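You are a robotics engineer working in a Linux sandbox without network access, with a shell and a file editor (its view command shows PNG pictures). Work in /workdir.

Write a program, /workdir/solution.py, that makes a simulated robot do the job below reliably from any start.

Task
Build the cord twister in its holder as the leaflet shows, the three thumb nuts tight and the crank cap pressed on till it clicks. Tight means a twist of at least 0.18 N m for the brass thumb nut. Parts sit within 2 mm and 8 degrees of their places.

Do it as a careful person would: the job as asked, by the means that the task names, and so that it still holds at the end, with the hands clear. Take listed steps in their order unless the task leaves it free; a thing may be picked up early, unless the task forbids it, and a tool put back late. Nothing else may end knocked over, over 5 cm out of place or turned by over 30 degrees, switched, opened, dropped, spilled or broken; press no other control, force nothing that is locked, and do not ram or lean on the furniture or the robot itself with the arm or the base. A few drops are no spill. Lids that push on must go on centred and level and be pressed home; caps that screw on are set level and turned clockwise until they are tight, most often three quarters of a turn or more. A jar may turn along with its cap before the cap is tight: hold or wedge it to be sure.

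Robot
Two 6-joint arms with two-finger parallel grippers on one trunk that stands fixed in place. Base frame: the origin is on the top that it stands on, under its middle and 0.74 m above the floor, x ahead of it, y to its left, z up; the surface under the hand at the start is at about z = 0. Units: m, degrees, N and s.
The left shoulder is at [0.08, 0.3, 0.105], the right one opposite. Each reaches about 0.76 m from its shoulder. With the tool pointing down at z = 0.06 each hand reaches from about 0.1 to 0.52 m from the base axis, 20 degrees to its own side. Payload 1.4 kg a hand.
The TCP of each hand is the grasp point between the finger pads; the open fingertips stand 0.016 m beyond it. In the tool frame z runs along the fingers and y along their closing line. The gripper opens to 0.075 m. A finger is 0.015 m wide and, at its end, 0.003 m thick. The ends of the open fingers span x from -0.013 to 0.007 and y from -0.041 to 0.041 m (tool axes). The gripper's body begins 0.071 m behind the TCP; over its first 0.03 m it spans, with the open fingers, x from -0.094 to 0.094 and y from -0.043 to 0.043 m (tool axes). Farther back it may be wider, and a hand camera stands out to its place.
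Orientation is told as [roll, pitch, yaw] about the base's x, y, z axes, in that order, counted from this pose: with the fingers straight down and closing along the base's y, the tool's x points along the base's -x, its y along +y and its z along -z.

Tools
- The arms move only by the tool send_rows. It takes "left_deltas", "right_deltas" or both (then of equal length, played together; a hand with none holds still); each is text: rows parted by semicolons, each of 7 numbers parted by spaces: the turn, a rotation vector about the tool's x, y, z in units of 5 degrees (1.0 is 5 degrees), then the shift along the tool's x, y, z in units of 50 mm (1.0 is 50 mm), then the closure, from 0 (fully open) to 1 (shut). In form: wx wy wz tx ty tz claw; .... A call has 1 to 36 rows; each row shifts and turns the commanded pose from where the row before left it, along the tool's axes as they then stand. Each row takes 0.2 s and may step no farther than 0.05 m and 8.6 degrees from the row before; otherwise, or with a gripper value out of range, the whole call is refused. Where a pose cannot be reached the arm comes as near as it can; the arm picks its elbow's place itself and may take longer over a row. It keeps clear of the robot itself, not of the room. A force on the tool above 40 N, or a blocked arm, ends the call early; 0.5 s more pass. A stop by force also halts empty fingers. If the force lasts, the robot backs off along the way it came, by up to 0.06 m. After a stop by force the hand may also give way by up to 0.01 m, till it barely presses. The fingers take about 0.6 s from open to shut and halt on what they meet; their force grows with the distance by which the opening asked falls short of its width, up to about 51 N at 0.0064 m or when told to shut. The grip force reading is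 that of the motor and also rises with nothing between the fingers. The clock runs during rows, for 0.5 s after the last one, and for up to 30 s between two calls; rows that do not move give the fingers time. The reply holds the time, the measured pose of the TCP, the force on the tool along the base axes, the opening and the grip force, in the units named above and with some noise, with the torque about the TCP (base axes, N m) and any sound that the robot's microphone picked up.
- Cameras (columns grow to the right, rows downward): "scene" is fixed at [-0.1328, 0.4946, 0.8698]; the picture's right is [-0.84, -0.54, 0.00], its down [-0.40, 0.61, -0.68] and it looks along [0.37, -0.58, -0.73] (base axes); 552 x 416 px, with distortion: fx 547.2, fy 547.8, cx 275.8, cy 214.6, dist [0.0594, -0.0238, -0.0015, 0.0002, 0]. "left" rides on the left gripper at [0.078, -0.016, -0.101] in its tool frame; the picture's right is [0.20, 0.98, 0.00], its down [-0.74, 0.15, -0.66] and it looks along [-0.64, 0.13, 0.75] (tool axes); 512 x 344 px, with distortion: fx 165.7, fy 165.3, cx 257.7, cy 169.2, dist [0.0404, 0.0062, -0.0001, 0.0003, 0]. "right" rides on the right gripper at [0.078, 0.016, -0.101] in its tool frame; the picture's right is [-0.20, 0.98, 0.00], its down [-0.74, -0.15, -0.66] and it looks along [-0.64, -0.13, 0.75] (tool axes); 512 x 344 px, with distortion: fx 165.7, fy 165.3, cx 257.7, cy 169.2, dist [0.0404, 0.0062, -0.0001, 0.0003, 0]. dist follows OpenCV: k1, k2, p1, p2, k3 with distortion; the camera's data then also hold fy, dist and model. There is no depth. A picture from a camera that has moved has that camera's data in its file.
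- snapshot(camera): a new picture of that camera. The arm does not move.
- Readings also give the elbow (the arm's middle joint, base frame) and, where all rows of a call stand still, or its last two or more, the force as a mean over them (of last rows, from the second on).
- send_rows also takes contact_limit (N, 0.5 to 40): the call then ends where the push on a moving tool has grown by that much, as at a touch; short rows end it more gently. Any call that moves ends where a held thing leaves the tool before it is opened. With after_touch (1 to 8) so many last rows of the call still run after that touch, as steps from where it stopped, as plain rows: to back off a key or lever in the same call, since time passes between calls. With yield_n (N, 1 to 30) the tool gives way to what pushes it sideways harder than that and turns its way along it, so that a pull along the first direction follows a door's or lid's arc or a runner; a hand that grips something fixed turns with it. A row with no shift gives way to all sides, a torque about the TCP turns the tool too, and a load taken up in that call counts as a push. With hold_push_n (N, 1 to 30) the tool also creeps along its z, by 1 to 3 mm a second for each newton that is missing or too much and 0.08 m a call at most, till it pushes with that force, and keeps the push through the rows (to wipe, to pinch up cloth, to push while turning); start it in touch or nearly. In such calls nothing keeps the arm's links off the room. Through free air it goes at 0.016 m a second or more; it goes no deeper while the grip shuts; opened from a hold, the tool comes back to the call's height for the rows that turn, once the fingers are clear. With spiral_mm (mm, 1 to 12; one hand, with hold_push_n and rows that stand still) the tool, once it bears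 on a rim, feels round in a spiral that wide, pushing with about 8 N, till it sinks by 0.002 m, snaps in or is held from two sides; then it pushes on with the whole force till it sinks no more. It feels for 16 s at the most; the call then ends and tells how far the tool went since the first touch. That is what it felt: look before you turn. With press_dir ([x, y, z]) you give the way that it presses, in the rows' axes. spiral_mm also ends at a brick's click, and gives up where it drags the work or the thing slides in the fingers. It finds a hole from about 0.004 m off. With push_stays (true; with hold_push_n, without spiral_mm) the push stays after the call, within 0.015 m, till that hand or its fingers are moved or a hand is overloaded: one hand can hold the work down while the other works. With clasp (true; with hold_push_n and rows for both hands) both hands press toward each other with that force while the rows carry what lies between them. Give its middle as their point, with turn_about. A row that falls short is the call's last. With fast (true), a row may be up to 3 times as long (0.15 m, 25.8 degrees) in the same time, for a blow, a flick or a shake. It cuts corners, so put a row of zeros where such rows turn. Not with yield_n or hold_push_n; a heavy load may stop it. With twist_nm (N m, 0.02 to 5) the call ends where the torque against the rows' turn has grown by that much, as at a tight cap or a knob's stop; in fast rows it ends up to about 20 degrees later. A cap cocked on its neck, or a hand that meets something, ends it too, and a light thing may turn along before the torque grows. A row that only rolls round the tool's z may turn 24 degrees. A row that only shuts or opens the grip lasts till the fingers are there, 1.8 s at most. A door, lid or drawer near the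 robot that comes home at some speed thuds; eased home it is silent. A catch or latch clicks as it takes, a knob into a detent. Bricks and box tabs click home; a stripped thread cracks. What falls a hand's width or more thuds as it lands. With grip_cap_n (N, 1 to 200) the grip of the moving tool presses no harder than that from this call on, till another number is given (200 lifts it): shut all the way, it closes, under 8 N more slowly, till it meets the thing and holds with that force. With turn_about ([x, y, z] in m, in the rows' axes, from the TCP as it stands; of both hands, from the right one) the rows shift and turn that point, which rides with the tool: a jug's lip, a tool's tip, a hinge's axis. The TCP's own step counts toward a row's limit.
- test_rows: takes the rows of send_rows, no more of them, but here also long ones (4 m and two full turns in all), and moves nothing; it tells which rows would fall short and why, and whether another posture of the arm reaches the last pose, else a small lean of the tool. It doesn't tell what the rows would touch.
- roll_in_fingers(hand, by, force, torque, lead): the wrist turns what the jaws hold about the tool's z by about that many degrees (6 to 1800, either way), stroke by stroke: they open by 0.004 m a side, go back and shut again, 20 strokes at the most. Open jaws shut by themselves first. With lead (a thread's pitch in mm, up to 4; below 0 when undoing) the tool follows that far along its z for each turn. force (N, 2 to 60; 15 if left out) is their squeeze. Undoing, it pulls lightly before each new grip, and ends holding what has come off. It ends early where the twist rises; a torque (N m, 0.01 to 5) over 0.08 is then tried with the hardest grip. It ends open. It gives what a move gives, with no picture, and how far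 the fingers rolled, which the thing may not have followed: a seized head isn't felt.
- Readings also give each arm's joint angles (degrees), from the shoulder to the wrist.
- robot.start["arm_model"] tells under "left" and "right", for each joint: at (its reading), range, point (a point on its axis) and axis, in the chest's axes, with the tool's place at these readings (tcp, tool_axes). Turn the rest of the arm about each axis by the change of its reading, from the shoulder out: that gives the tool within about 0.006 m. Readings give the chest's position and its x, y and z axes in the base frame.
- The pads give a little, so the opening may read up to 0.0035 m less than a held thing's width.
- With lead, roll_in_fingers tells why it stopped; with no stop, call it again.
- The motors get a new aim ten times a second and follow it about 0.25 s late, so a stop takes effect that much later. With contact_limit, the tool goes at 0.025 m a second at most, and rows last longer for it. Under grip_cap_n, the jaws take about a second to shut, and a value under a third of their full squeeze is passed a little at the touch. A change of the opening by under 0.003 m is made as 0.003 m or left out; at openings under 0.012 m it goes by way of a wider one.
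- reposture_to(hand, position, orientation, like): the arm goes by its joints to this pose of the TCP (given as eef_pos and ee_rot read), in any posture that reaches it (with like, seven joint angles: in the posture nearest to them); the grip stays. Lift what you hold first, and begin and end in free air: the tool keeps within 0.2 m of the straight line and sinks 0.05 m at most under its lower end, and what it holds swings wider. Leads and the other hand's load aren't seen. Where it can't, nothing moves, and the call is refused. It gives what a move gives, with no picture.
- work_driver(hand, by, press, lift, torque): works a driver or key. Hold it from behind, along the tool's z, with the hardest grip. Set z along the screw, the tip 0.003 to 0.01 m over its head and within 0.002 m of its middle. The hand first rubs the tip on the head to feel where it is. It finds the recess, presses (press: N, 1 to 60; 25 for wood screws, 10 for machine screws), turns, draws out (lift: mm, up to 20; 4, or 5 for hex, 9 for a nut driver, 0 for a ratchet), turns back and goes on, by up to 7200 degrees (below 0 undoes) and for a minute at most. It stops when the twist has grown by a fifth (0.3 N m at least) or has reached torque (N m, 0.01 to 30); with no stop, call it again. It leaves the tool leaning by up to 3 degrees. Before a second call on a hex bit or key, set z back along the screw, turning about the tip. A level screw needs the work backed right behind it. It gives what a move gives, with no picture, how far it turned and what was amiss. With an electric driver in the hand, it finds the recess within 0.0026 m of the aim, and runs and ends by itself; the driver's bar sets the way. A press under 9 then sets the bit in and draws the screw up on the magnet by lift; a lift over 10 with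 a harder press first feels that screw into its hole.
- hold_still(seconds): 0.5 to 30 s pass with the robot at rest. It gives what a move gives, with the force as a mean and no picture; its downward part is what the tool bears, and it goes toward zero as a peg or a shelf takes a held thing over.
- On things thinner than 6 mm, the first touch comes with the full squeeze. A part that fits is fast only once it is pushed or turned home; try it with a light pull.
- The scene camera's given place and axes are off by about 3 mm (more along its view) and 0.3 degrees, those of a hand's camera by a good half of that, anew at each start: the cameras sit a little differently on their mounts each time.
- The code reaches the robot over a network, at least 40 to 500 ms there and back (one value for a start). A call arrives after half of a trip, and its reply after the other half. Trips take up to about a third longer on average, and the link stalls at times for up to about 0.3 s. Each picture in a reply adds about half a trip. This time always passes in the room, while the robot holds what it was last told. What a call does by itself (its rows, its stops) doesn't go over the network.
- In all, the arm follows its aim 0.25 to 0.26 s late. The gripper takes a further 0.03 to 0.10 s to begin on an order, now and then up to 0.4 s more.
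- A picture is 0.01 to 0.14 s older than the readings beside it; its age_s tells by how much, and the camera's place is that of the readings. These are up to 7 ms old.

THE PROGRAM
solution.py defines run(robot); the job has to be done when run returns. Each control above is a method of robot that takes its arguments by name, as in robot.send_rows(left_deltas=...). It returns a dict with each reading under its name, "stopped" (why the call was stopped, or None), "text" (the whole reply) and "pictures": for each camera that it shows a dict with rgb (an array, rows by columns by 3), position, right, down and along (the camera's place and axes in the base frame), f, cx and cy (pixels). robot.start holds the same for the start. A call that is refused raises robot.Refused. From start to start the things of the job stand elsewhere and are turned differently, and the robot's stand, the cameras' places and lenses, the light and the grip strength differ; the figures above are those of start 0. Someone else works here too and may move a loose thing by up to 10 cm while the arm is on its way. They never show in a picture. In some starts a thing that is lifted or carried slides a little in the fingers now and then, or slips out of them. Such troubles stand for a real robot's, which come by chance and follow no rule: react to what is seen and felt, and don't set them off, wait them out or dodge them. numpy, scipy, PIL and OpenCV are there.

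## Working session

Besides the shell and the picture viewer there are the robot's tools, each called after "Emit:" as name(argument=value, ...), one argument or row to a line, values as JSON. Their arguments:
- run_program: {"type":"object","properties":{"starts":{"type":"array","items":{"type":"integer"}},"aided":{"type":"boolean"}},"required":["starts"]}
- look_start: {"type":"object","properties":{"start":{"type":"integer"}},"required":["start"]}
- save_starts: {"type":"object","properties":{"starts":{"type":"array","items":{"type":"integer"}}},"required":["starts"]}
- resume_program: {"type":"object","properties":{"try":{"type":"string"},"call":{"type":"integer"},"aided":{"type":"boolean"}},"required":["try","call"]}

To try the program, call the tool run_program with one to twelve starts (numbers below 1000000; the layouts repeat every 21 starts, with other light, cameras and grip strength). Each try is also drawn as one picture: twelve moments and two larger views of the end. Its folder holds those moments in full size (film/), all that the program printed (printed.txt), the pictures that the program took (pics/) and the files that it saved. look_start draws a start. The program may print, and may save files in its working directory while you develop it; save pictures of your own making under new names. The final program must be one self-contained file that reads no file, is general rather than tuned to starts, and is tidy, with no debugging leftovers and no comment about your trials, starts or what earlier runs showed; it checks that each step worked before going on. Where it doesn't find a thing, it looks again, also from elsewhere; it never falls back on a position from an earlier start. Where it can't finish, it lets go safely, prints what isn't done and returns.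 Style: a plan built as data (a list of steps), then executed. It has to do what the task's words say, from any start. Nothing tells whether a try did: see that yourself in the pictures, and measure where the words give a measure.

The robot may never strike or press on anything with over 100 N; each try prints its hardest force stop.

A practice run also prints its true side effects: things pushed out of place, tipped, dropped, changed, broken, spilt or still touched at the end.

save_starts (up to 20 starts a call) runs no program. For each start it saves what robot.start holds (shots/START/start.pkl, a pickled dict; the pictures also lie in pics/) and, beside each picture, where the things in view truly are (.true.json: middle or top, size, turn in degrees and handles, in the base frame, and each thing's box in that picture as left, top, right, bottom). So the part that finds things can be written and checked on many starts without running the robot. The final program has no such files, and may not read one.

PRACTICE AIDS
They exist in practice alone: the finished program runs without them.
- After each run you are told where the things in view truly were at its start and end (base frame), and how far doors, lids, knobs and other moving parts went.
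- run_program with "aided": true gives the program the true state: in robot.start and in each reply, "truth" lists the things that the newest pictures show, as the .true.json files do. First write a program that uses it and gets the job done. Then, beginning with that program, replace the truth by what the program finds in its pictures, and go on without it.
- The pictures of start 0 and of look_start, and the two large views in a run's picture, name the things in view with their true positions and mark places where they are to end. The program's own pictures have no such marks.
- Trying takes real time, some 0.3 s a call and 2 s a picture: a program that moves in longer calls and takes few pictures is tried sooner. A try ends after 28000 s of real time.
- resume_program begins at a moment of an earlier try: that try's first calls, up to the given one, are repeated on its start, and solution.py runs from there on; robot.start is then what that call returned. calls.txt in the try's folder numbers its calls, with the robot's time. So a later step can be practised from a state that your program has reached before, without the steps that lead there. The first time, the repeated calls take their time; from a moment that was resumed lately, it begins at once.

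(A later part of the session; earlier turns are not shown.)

View /workdir/runs/048_start127/film.png

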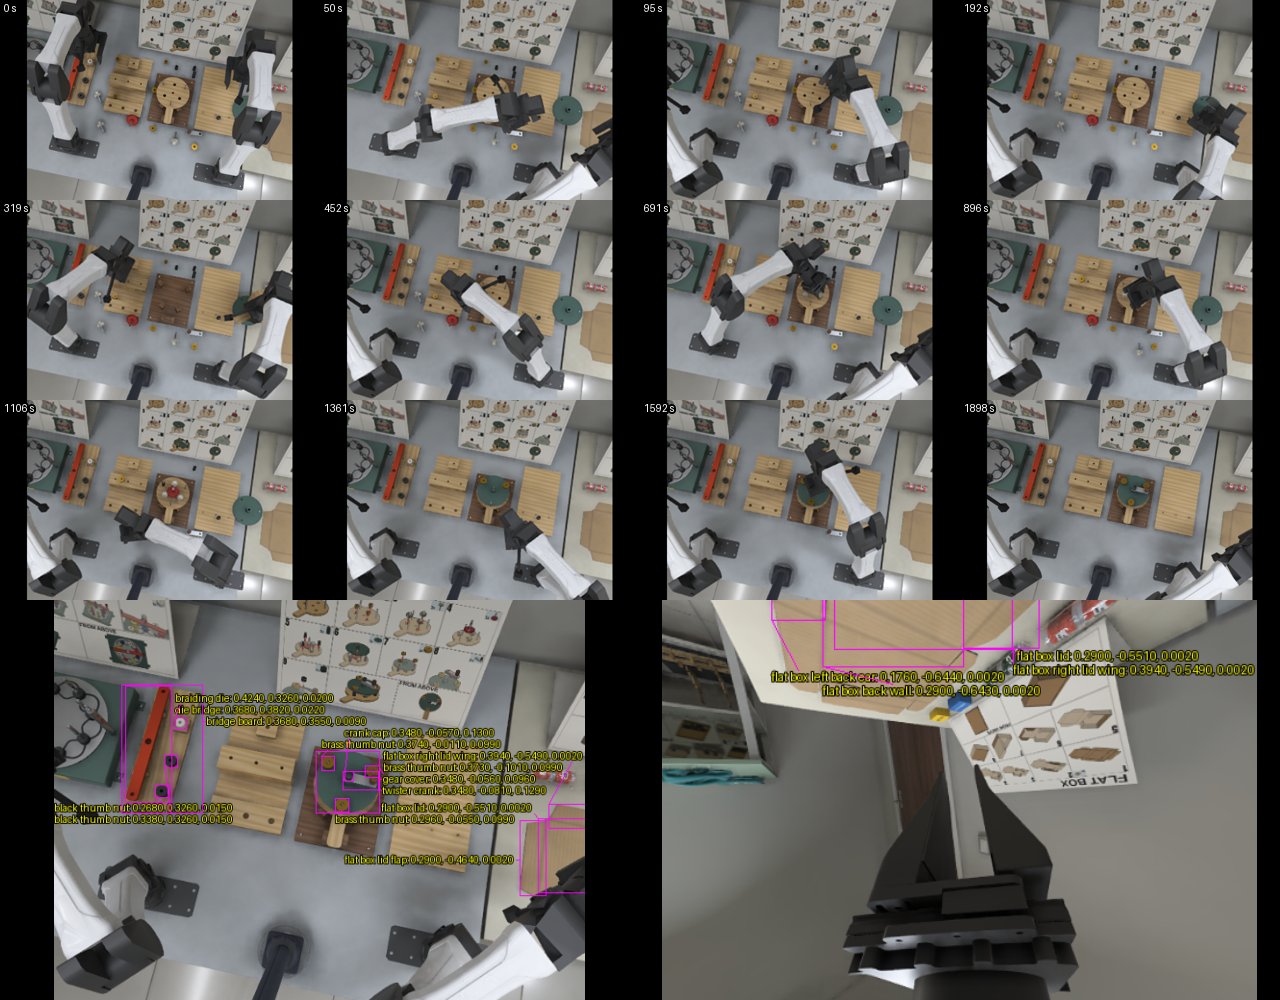

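View /workdir/runs/048_start135/film.png

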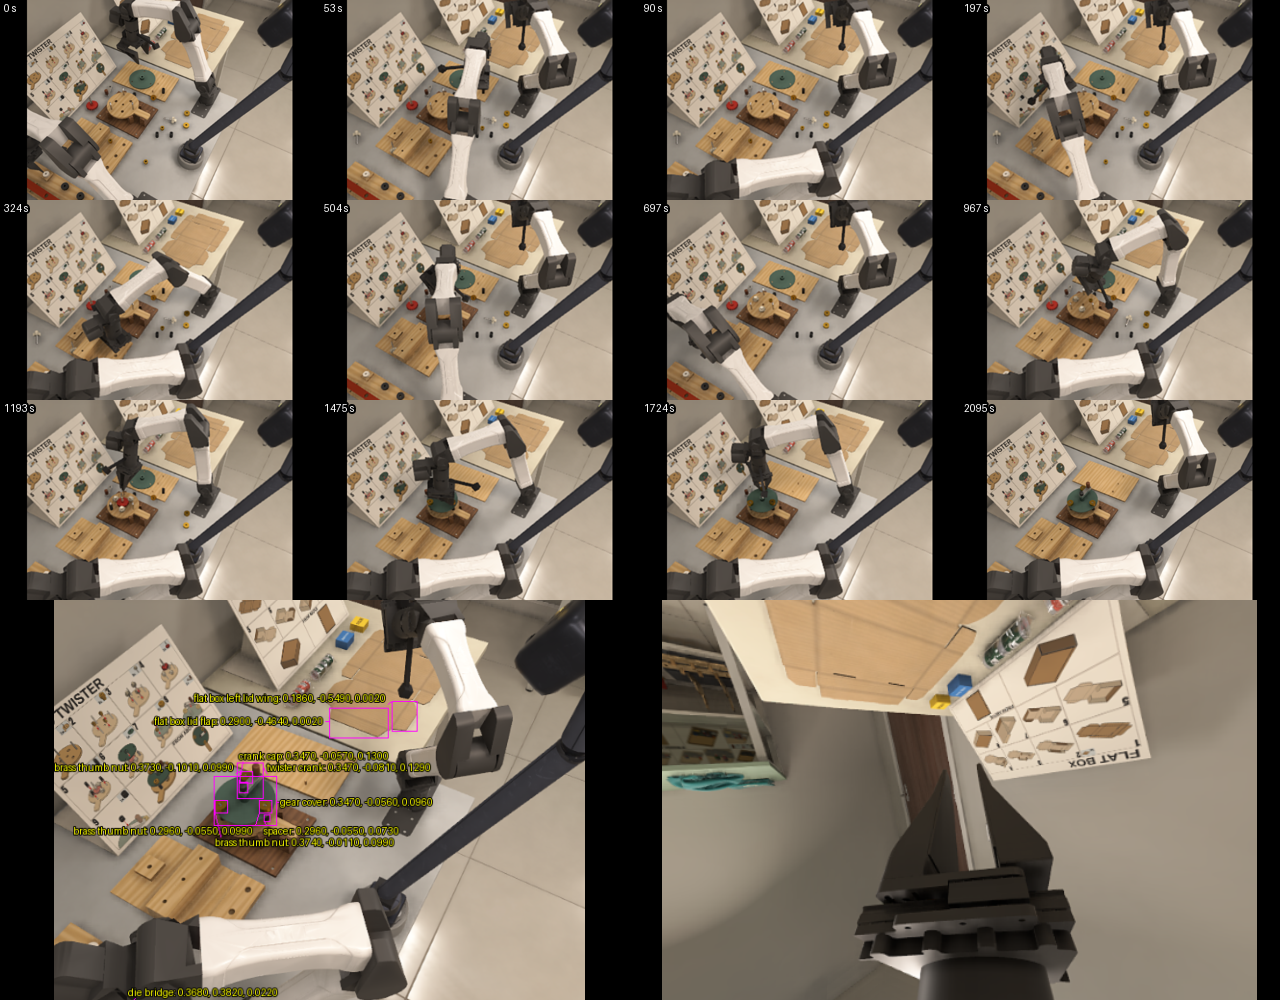

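View /workdir/runs/048_start136/film.png

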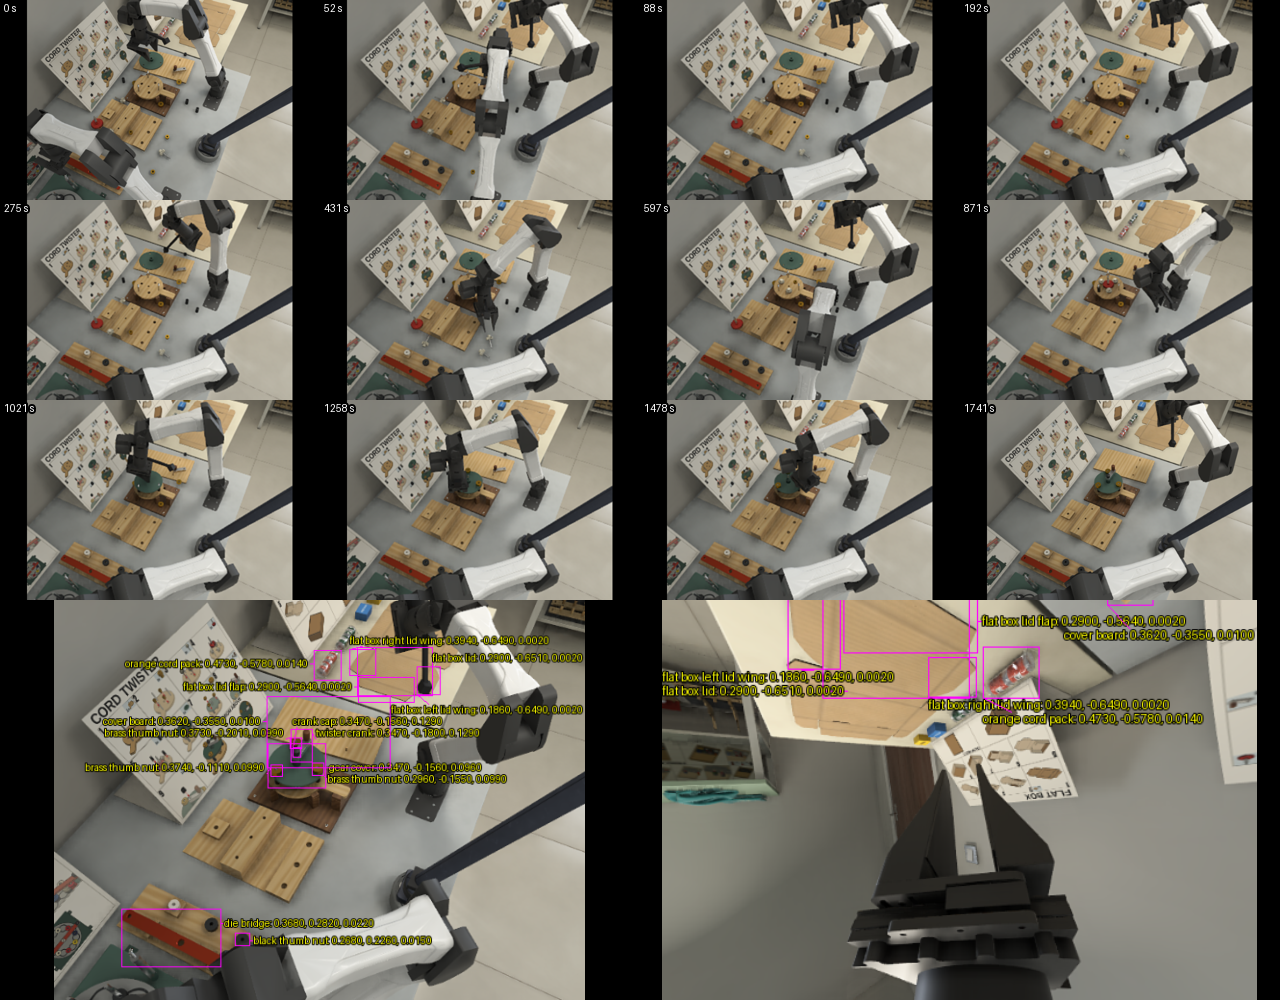

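```bash
cd /workdir; for k in 127 128 130 131 132 135 136 137 139 141 143 144; do echo "== $k"; cat runs/048_start$k/printed.txt | cut -c1-220; done
```

```text
== 127
pinion 2: a pinion spindle was not seen in its seat
pinion 3: a pinion spindle did not find its seat
pinion 3: a pinion spindle has slid too far in the fingers
The cord twister is built.
== 128
pinion 2: a pinion spindle did not find its seat
thumb nut 2 tight: the right arm was stopped in row 7 (right hand): the held thing left the tool
The cord twister is built.
== 130
thumb nut 3 tight: the right arm was stopped in row 4 (right hand): the held thing left the tool
The cord twister is built.
== 131
clear the holder: a brass thumb nut was not seen where it had been
The cord twister is built.
== 132
pinion 3: a pinion spindle did not find its seat
The cord twister is built.
== 135
pinion 3: a pinion spindle has slid too far in the fingers
pinion 3: a pinion spindle did not find its seat
spacer 2: a spacer was not seen in its seat
cover: the right arm was stopped in row 6 (right hand): the held thing left the tool
The cord twister is built.
== 136
pinion 3: a pinion spindle was not seen where it had been
pinion 3: a pinion spindle was not seen where it had been
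pinion 3: a pinion spindle was not seen in its seat
thumb nut 1 tight: the right arm was stopped in row 2 (right hand): the held thing left the tool
crank cap: the left arm was stopped in row 11 (left hand): the arm was blocked
The cord twister is built.
== 137
clear the holder: the fingers missed a pinion spindle
The cord twister is built.
== 139
bush 2: a brass bush was not seen where it had been
pinion 1: the left arm was out of reach
The cord twister is built.
== 141
pinion 3: a pinion spindle stuck 22 mm over its seat
thumb nut 3 on its stud: a brass thumb nut was not seen where it had been
The cord twister is built.
== 143
clear the holder: a crank cap was not seen where it had been
The cord twister is built.
== 144
The cord twister is built.
```

```bash
cd /workdir; grep -n -i "block" runs/048_start136/calls.txt | cut -c1-400; wc -l runs/048_start136/calls.txt; tail -5 runs/048_start136/calls.txt | cut -c1-300; ls runs/048_start136/pics | wc -l; ls runs/048_start136/pics | tail -30; wc -l src/*.py
```

```text
961 runs/048_start136/calls.txt
957 1729.3 s send_rows
958 1729.4 s snapshot
959 1736.3 s send_rows
960 1736.4 s snapshot
961 1741.0 s send_rows
474
930_right.json
930_right.png
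932_right.json
932_right.png
934_right.json
934_right.png
937_right.json
937_right.png
942_right.json
942_right.png
946_right.json
946_right.png
952_right.json
952_right.png
959_right.json
959_right.png
965_right.json
965_right.png
970_left.json
970_left.png
979_left.json
979_left.png
985_left.json
985_left.png
988_left.json
988_left.png
997_left.json
997_left.png
999_left.json
999_left.png
   193 src/a_geom.py
   134 src/b_camera.py
   200 src/c_calib.py
   151 src/d_shapes.py
   214 src/e_arm.py
    88 src/g_paddle.py
   158 src/h_parts.py
   326 src/i_see.py
   276 src/k_plan.py
   226 src/m_bench.py
   416 src/n_work.py
   397 src/p_job.py
  2779 total
```

```bash
cd /workdir; cat src/p_job.py
```

```text
# ---------------------------------------------------------------- the job

@dataclass(frozen=True)
class Seat:
    """Where a part belongs (mm, in the holder's frame), how far over that it first meets its mate, and how it gets home."""

    kind: Kind
    at: tuple
    z: float
    mouth: float
    method: callable
    force: float = 2
    yaws: tuple = tuple(range(0, 360, 15))
    headroom: float = 10
    sweep: float = 0

    @property
    def rise(self):
        return self.mouth + self.headroom

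    def frames(self, origin):
        return origin @ pose(axis_turn(2, np.radians(self.yaws)), np.array([*self.at, self.z]) * MM)

    def has(self, part, origin):
        frames = self.frames(origin)
        if part.kind is self.kind and part.kind.either_way_up:
            part.frame = realigned(part.kind, frames[0], part.frame)
        steps = np.abs(difference(part.frame, frames))
        upright = tilt_of(part.frame) < 8 * DEG if part.kind.round else steps[:, 3:].max(1).min() < (2 if part.kind is PADDLE else 8) * DEG
        return part.kind is self.kind and steps[0, :3].max() < 3.5 * MM and upright


class Job(Bench):
    """The steps of the job. Each one checks its result, and may be begun again after a trouble."""

    def __init__(self, robot):
        super().__init__(robot)
        self.handling, self.lifted, self.pinion_phase, self.last_try = None, None, 0.0, (None, None)

    def begin(self, move):
        self.handling = Handling(self, move)
        return self.handling

    def recover(self):
        if self.handling:
            self.handling.abandon()
        self.handling = None

    def find_parts(self):
        self.search(self.views)
        self.examine(KINDS)
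        if self.missing():
            self.search(self.look_around(place(self.origin, (-0.04, 0, 0.03)), 0.15, (50, 75), *[(22, 45)] * 3))
            self.examine(KINDS)

    def find_the_rest(self):
        self.seek(KINDS)

    def examine(self, kinds):
        """Looks closely at the loose parts that were seen poorly or lie oddly, and around the places of those that are gone."""
        for _ in range(3):
            for part in self.loose():
                odd = np.abs(tilt_of(part.frame) / DEG - np.array(part.kind.rests)).min() > 6
                if part.kind in kinds and part in self.parts and not part.inspected and (odd or part.score < SURE or part.kind is CAP):
                    self.inspect(part)
            if not self.last_seen:
                break
            self.seek_near()

    def make_sure(self, kinds):
        """Sees to it that a loose part of each kind is known well, seeking it all over the table if need be."""
        self.examine(kinds)
        for _ in range(3):
            self.seek([kind for kind in kinds if not self.loose(kind)])
            self.examine(kinds)

    def near_holder(self):
        return [part for part in self.loose() if norm((part.heart - self.origin[:3, 3])[:2]) < 0.12 + part.kind.size]

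    def grasp_cost(self, part, *without, extra=(), arms=None):
        """How hard a part is to take, if some others were gone or some more solids were there."""
        things = [other.solids for other in self.parts if other is not part and other not in without]
        return Planner(self, part, np.array(sum(things, [*self.room, *self.supports, *extra])), arms).grasp_cost()

    def locate_paddle(self):
        """Finds the paddle anew after it has been let go, and notes whether it sits in its holder."""
        paddle = self.paddle
        views = self.look_around(paddle.heart, 0.16, (60, 88), (35, 60), (35, 60))
        guesses = paddle.frame, find_paddle(views, 9, 180)[0]
        fits = [fit_edges(PADDLE, guess, views, self.solids(paddle), (6, 4) + FINE, spread(6, 6)) for guess in guesses]
        paddle.frame = max(fits, key=lambda fit: fit[1])[0]
        step = np.abs(difference(paddle.frame, self.origin))
        if norm(step[:2]) < 3.5 * MM and step[2] < 2 * MM and norm(step[3:5]) < 1.5 * DEG and step[5] < 4 * DEG:
            self.origin = paddle.frame = flat_pose(*paddle.frame[:2, 3], yaw_of(paddle.frame))
            paddle.seated = True

    def paddle_lift(self, arms=None):
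        planner = Planner(self, self.paddle, arms=arms)
        return best_move(self.paddle, planner.takes, planner.holds(self.origin[None], PADDLE_SEAT.rise * MM))

    def take_paddle(self, arms=None):
        """Lifts the paddle by its handle, unless a hand holds it already."""
        if self.lifted:
            self.lifted.arm.set_jaws(0)
        if self.lifted and not self.lifted.holding:
            self.lifted.abandon()
            self.lifted = None
        if not self.lifted:
            if not self.paddle.seated:
                self.locate_paddle()
            self.paddle.confirmed, move = True, self.paddle_lift(arms) or self.paddle_lift()
            if not move:
                raise Trouble("the paddle cannot be lifted")
            self.begin(replace(move, way_up=PADDLE_SEAT.rise * MM * UP)).take()
            self.lifted, self.handling = self.handling, None

    def uncover(self, parts):
        """Has the paddle held aside by the hand that is less needed for some parts."""
        def cost(arm):
            lift = self.paddle_lift([arm])
            return (lift.cost if lift else 99) + sum(self.grasp_cost(part, self.paddle, arms=[self.other(arm)]) for part in parts)

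        self.take_paddle(None if self.lifted else [min(self.arms, key=cost)])
        self.lifted.hold_aside()

    def lift_paddle(self):
        """Takes the paddle aside if a part is trapped under it, or may be hidden there."""
        trapped = [part for part in self.near_holder() if self.grasp_cost(part) > max(6, 3 + self.grasp_cost(part, self.paddle))]
        if self.paddle.seated and not self.missing() and not trapped:
            return
        self.uncover(trapped)
        self.parts = [part for part in self.parts if part.score >= LIKELY or part not in self.near_holder()]
        views = self.look_around(place(self.origin, 20 * MM * UP), 0.17, (70, 88), *[(40, 70)] * 3)
        self.search(views)
        for part in self.near_holder():
            found, part.inspected = identify(part.kind.lead.colour, part.heart, views, self.solids(part)), False
            if found.score > SURE:
                self.parts.remove(part)
                self.admit(found)

    def clear_holder(self):
        """Moves away the parts that could hardly be taken from beside the finished twister."""
        twister = [*PADDLE.solids(self.origin), post(self.origin, 66, (DECK, 106)), post(self.origin, 8, (DECK, 135))]
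        for _ in range(14):
            self.make_sure({part.kind for part in self.near_holder()})
            costs = {part: (self.grasp_cost(part), self.grasp_cost(part, extra=twister)) for part in self.near_holder()}
            hemmed = [part for part, (now, later) in costs.items() if later > max(4, now + 1.5) or (later > 12 and self.lifted)]
            if not hemmed:
                break
            part = min(hemmed, key=lambda part: costs[part][0])
            if self.lifted and costs[part][0] > 12 > 4 + self.grasp_cost(part, self.paddle, arms=[self.lifted.arm]):
                self.replace_paddle()
                self.uncover([part])
            self.move_away(part)

    def replace_paddle(self):
        if self.paddle.seated:
            return
        self.take_paddle()
        self.lifted.withdraw(PADDLE_SEAT.rise)
        self.lifted.carry(PADDLE_SEAT.rise, False)
        self.lifted.slide_in(PADDLE_SEAT)
        self.lifted.release()
        self.lifted = None
        self.locate_paddle()
        if not self.paddle.seated:
            raise Trouble("the paddle does not sit in its holder")

    def relay(self, move):
        self.begin(move).take()
        self.handling.lay_down()
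        self.handling, move.part.relays = None, move.part.relays + 1

    def move_away(self, part):
        move = Planner(self, part).towards(next(seat for seat in SEATS if seat.kind is part.kind), False)[0]
        if move:
            self.relay(move)
        else:
            self.shove(part)

    def shove(self, part):
        push = Planner(self, part).shove()
        if not push:
            raise Trouble(f"a {part.kind.name} cannot be reached where it lies")
        arm, (above, start, end, away), shift = push
        self.park(arm)
        arm.set_jaws(0)
        self.go(arm, arm.joints(above))
        part.score, part.inspected, part.confirmed = LIKELY, False, False
        try:
            arm.settle(start, 1.5 * MM)
            arm.glide(end, 4 * MM)
            part.frame = shifted(part.frame, shift)
        finally:
            arm.glide(shifted(arm.tool, away[:3, 3] - end[:3, 3]))

    def make_room(self, part):
        """Takes away a neighbour that hems a part in, or else pushes the part itself."""
        for other in self.loose():
            near = other is not part and norm(other.heart - part.heart) < part.kind.size + other.kind.size + 50 * MM
            if near and self.grasp_cost(part, other) < min(8, self.grasp_cost(part) - 3) and self.grasp_cost(other) < 8:
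                return self.move_away(other)
        self.shove(part)

    def may_be_home(self, kind):
        return kind is not CAP or any(arm.clicked for arm in self.arms)

    def filled(self, seat):
        """Looks from several sides whether a part has got into its seat in spite of a trouble, and notes it if so."""
        (tried, goal), self.last_try = self.last_try, (None, None)
        if tried is not seat or not self.may_be_home(seat.kind):
            return False
        kind, heart = seat.kind, place(goal, seat.kind.heart)
        part = min(self.loose(kind), key=lambda part: norm(part.heart - heart), default=None)
        if not part or norm(part.heart - heart) > kind.size:
            part = Part(kind, goal)
        views, solids = [], self.solids(part)
        for elevations in ((50, 80), (28, 50), (28, 60)):
            views += self.look_at(heart, 0.09 + 1.2 * kind.size, elevations, views, part=part)
        for view in views:
            register(view, self.origin, [], np.r_[solids, kind.solids(goal)])
        frame, edges, _ = fit_edges(kind, goal, views, solids, FINE, spread((1, 1, 3), 2))
        overlap = colour_overlap(kind, frame[None], views, solids)[0]
        if overlap < PRESENT or (edges + overlap) / 2 < LIKELY or np.abs(frame - goal)[:3, 3].max() > 3.5 * MM:
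            return False
        part.frame, part.score, part.seated = goal, 1, True
        if part not in self.parts:
            self.admit(part)
        return True

    def fit(self, seat):
        """Brings a loose part of the right kind into a seat, by way of the table if it has to be turned over."""
        if self.filled(seat):
            return
        for _ in range(6):
            self.make_sure([seat.kind])
            parts = sorted(self.loose(seat.kind), key=lambda part: -part.score)
            if not parts:
                raise Unfinished(f"a {seat.kind.name} was not found")
            for part in parts:
                if self.may_be_home(seat.kind) and seat.has(part, self.origin):
                    part.frame, part.seated = min(seat.frames(self.origin), key=lambda frame: norm(difference(frame, part.frame))), True
                    return
            plans = (Planner(self, part).towards(seat) for part in parts)
            move, direct = next((plan for plan in plans if plan[0]), (None, False))
            if not move:
                self.make_room(parts[0])
            elif direct:
                self.begin(move).take()
                return self.bring_home(seat)
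            else:
                self.relay(move)
        raise Trouble(f"no good hold was found for a {seat.kind.name}")

    def bring_home(self, seat):
        handling = self.handling
        self.last_try = seat, handling.goal
        for tries_left in (1, 0):
            try:
                handling.carry(seat.rise)
                seat.method(handling, seat)
                break
            except Stuck:
                if not tries_left:
                    raise
                handling.withdraw(seat.rise)
        handling.release()
        handling.confirm()
        self.handling = None

    def align_pinions(self):
        """Turns the pinions till their teeth stand alike, so that the drive gear can mesh with all three."""
        pinions = [part for part in self.parts if part.kind is PINION]
        for _ in range(6):
            views = self.look_at(place(self.origin, 77 * MM * UP), 0.12, (78, 90))
            for view in views:
                register(view, self.origin, [], self.solids())
            if not views:
                continue
            phases = np.array([tooth_phase(PINION, pose(self.origin[:3, :3], part.frame[:3, 3]), views, self.solids(part))[0] for part in pinions])
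            middle = min(phases, key=lambda phase: np.abs(wrap(phases - phase, 30 * DEG)).sum())
            offsets = wrap(phases - middle, 30 * DEG)
            if np.ptp(offsets) < 7 * DEG:
                self.pinion_phase = middle + (offsets.max() + offsets.min()) / 2
                return
            worst = np.abs(offsets).argmax()
            self.spin(pinions[worst], np.delete(offsets, worst).mean() - offsets[worst])
        raise Trouble("the pinions' teeth could not be aligned")

    def spin(self, part, angle):
        planner = Planner(self, part)
        for holds in planner.takes:
            holds.costs += awkwardness(holds.arm, holds.frames @ flat_pose(0, 0, 1.5 * angle) @ holds.hands[:, None])
            holds.costs[holds.grips != part.kind.grips[1]] = np.inf
        move = planner.pick_up()
        if not move:
            raise Trouble(f"a {part.kind.name} cannot be turned")
        handling = self.begin(move)
        handling.grasp()
        first = handling.spin
        handling.sweep(0, angle, 0)
        handling.sweep(angle, 2 * angle + first - handling.spin, 0)
        handling.release()
        self.handling = None

    def fit_drive(self, seat):
        if self.filled(seat):
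            return
        self.make_sure([DRIVE])
        if all(norm((part.heart - self.origin[:3, 3])[:2]) > DECK_RADIUS * MM for part in self.loose(DRIVE)):
            self.align_pinions()
        self.fit(seat)

    def tighten(self, seat):
        frame = seat.frames(self.origin)[0]
        part = min((part for part in self.parts if part.kind is NUT), key=lambda part: norm(part.heart - frame[:3, 3]))
        part.frame = frame
        move, stroke = max((widest_stroke(arm, part, self.solids(part)) for arm in self.arms), key=lambda choice: choice[1])
        if stroke < 60 * DEG:
            raise Unfinished("there is no room to turn a thumb nut")
        self.begin(move).screw_down(stroke)
        self.handling.confirm()
        self.handling = None

    def stand_clear(self):
        for arm in self.arms:
            self.park(arm)

    def give_up(self):
        """Puts down what the hands hold and takes them away, as far as that can be done."""
        for action in (self.recover, self.recover, *[self.replace_paddle] * bool(self.lifted), self.stand_clear):
            with contextlib.suppress(Trouble, Unfinished, ValueError):
                action()


@dataclass(frozen=True)
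class Step:
    name: str
    action: callable
    seat: Seat = None


PADDLE_SEAT = Seat(PADDLE, (0, 0), 0, 9, Handling.slide_in, yaws=(0,), headroom=16)
BUSH_SEATS = [Seat(BUSH, tuple(at), 51, 8, Handling.slip_in, force=8) for at in BUSH_HOLES]
PINION_SEATS = [Seat(PINION, tuple(at), 31.5, 36, Handling.slip_in, yaws=tuple(range(0, 360, 30))) for at in BUSH_HOLES]
DRIVE_SEAT = Seat(DRIVE, (0, 0), 51, 9, Handling.mesh_in, force=3, headroom=23)
SPACER_SEATS = [Seat(SPACER, tuple(at), DECK, 47, Handling.slip_in) for at in STUDS]
COVER_SEAT = Seat(COVER, (0, 0), 87, 44, Handling.steer_down, force=3, yaws=(0, 120, 240), headroom=12)
NUT_STARTS = [Seat(NUT, tuple(at), 97.5, 8.5, Handling.slip_in) for at in STUDS]
NUT_SEATS = [replace(seat, z=92) for seat in NUT_STARTS]
CRANK_SEAT = Seat(CRANK, (0, 0), 110, 21, Handling.turn_in, force=4, yaws=(-90,), headroom=12, sweep=100)
CAP_SEAT = Seat(CAP, (0, 0), 122, 9, Handling.click_on)
SEATS = (*BUSH_SEATS, *PINION_SEATS, DRIVE_SEAT, *SPACER_SEATS, COVER_SEAT, *NUT_STARTS, CRANK_SEAT, CAP_SEAT)

PLAN = (
    Step("survey the table", Job.survey),
    Step("find the parts", Job.find_parts),
    Step("lift the paddle off parts under it", Job.lift_paddle),
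    Step("clear the holder", Job.clear_holder),
    Step("paddle in its holder", Job.replace_paddle),
    Step("find the other parts", Job.find_the_rest),
    *(Step(f"bush {k + 1}", Job.fit, seat) for k, seat in enumerate(BUSH_SEATS)),
    *(Step(f"pinion {k + 1}", Job.fit, seat) for k, seat in enumerate(PINION_SEATS)),
    Step("drive gear", Job.fit_drive, DRIVE_SEAT),
    *(Step(f"spacer {k + 1}", Job.fit, seat) for k, seat in enumerate(SPACER_SEATS)),
    Step("cover", Job.fit, COVER_SEAT),
    *(Step(f"thumb nut {k + 1} on its stud", Job.fit, seat) for k, seat in enumerate(NUT_STARTS)),
    *(Step(f"thumb nut {k + 1} tight", Job.tighten, seat) for k, seat in enumerate(NUT_SEATS)),
    Step("crank", Job.fit, CRANK_SEAT),
    Step("crank cap", Job.fit, CAP_SEAT),
    Step("hands clear", Job.stand_clear),
)
TRIES = 8


def carry_out(job, step):
    for _ in range(TRIES):
        try:
            job.recover()
            return step.action(job, step.seat) if step.seat else step.action(job)
        except (Trouble, ValueError) as trouble:
            print(f"{step.name}: {trouble}")
    raise Unfinished("it went wrong too often")


def run(robot):
    job = Job(robot)
    for done, step in enumerate(PLAN):
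        try:
            carry_out(job, step)
        except Unfinished as reason:
            job.give_up()
            print(f"Stopped at '{step.name}': {reason}. Not done: " + ", ".join(left.name for left in PLAN[done:-1]) + ".")
            return
    print("The cord twister is built.")
```

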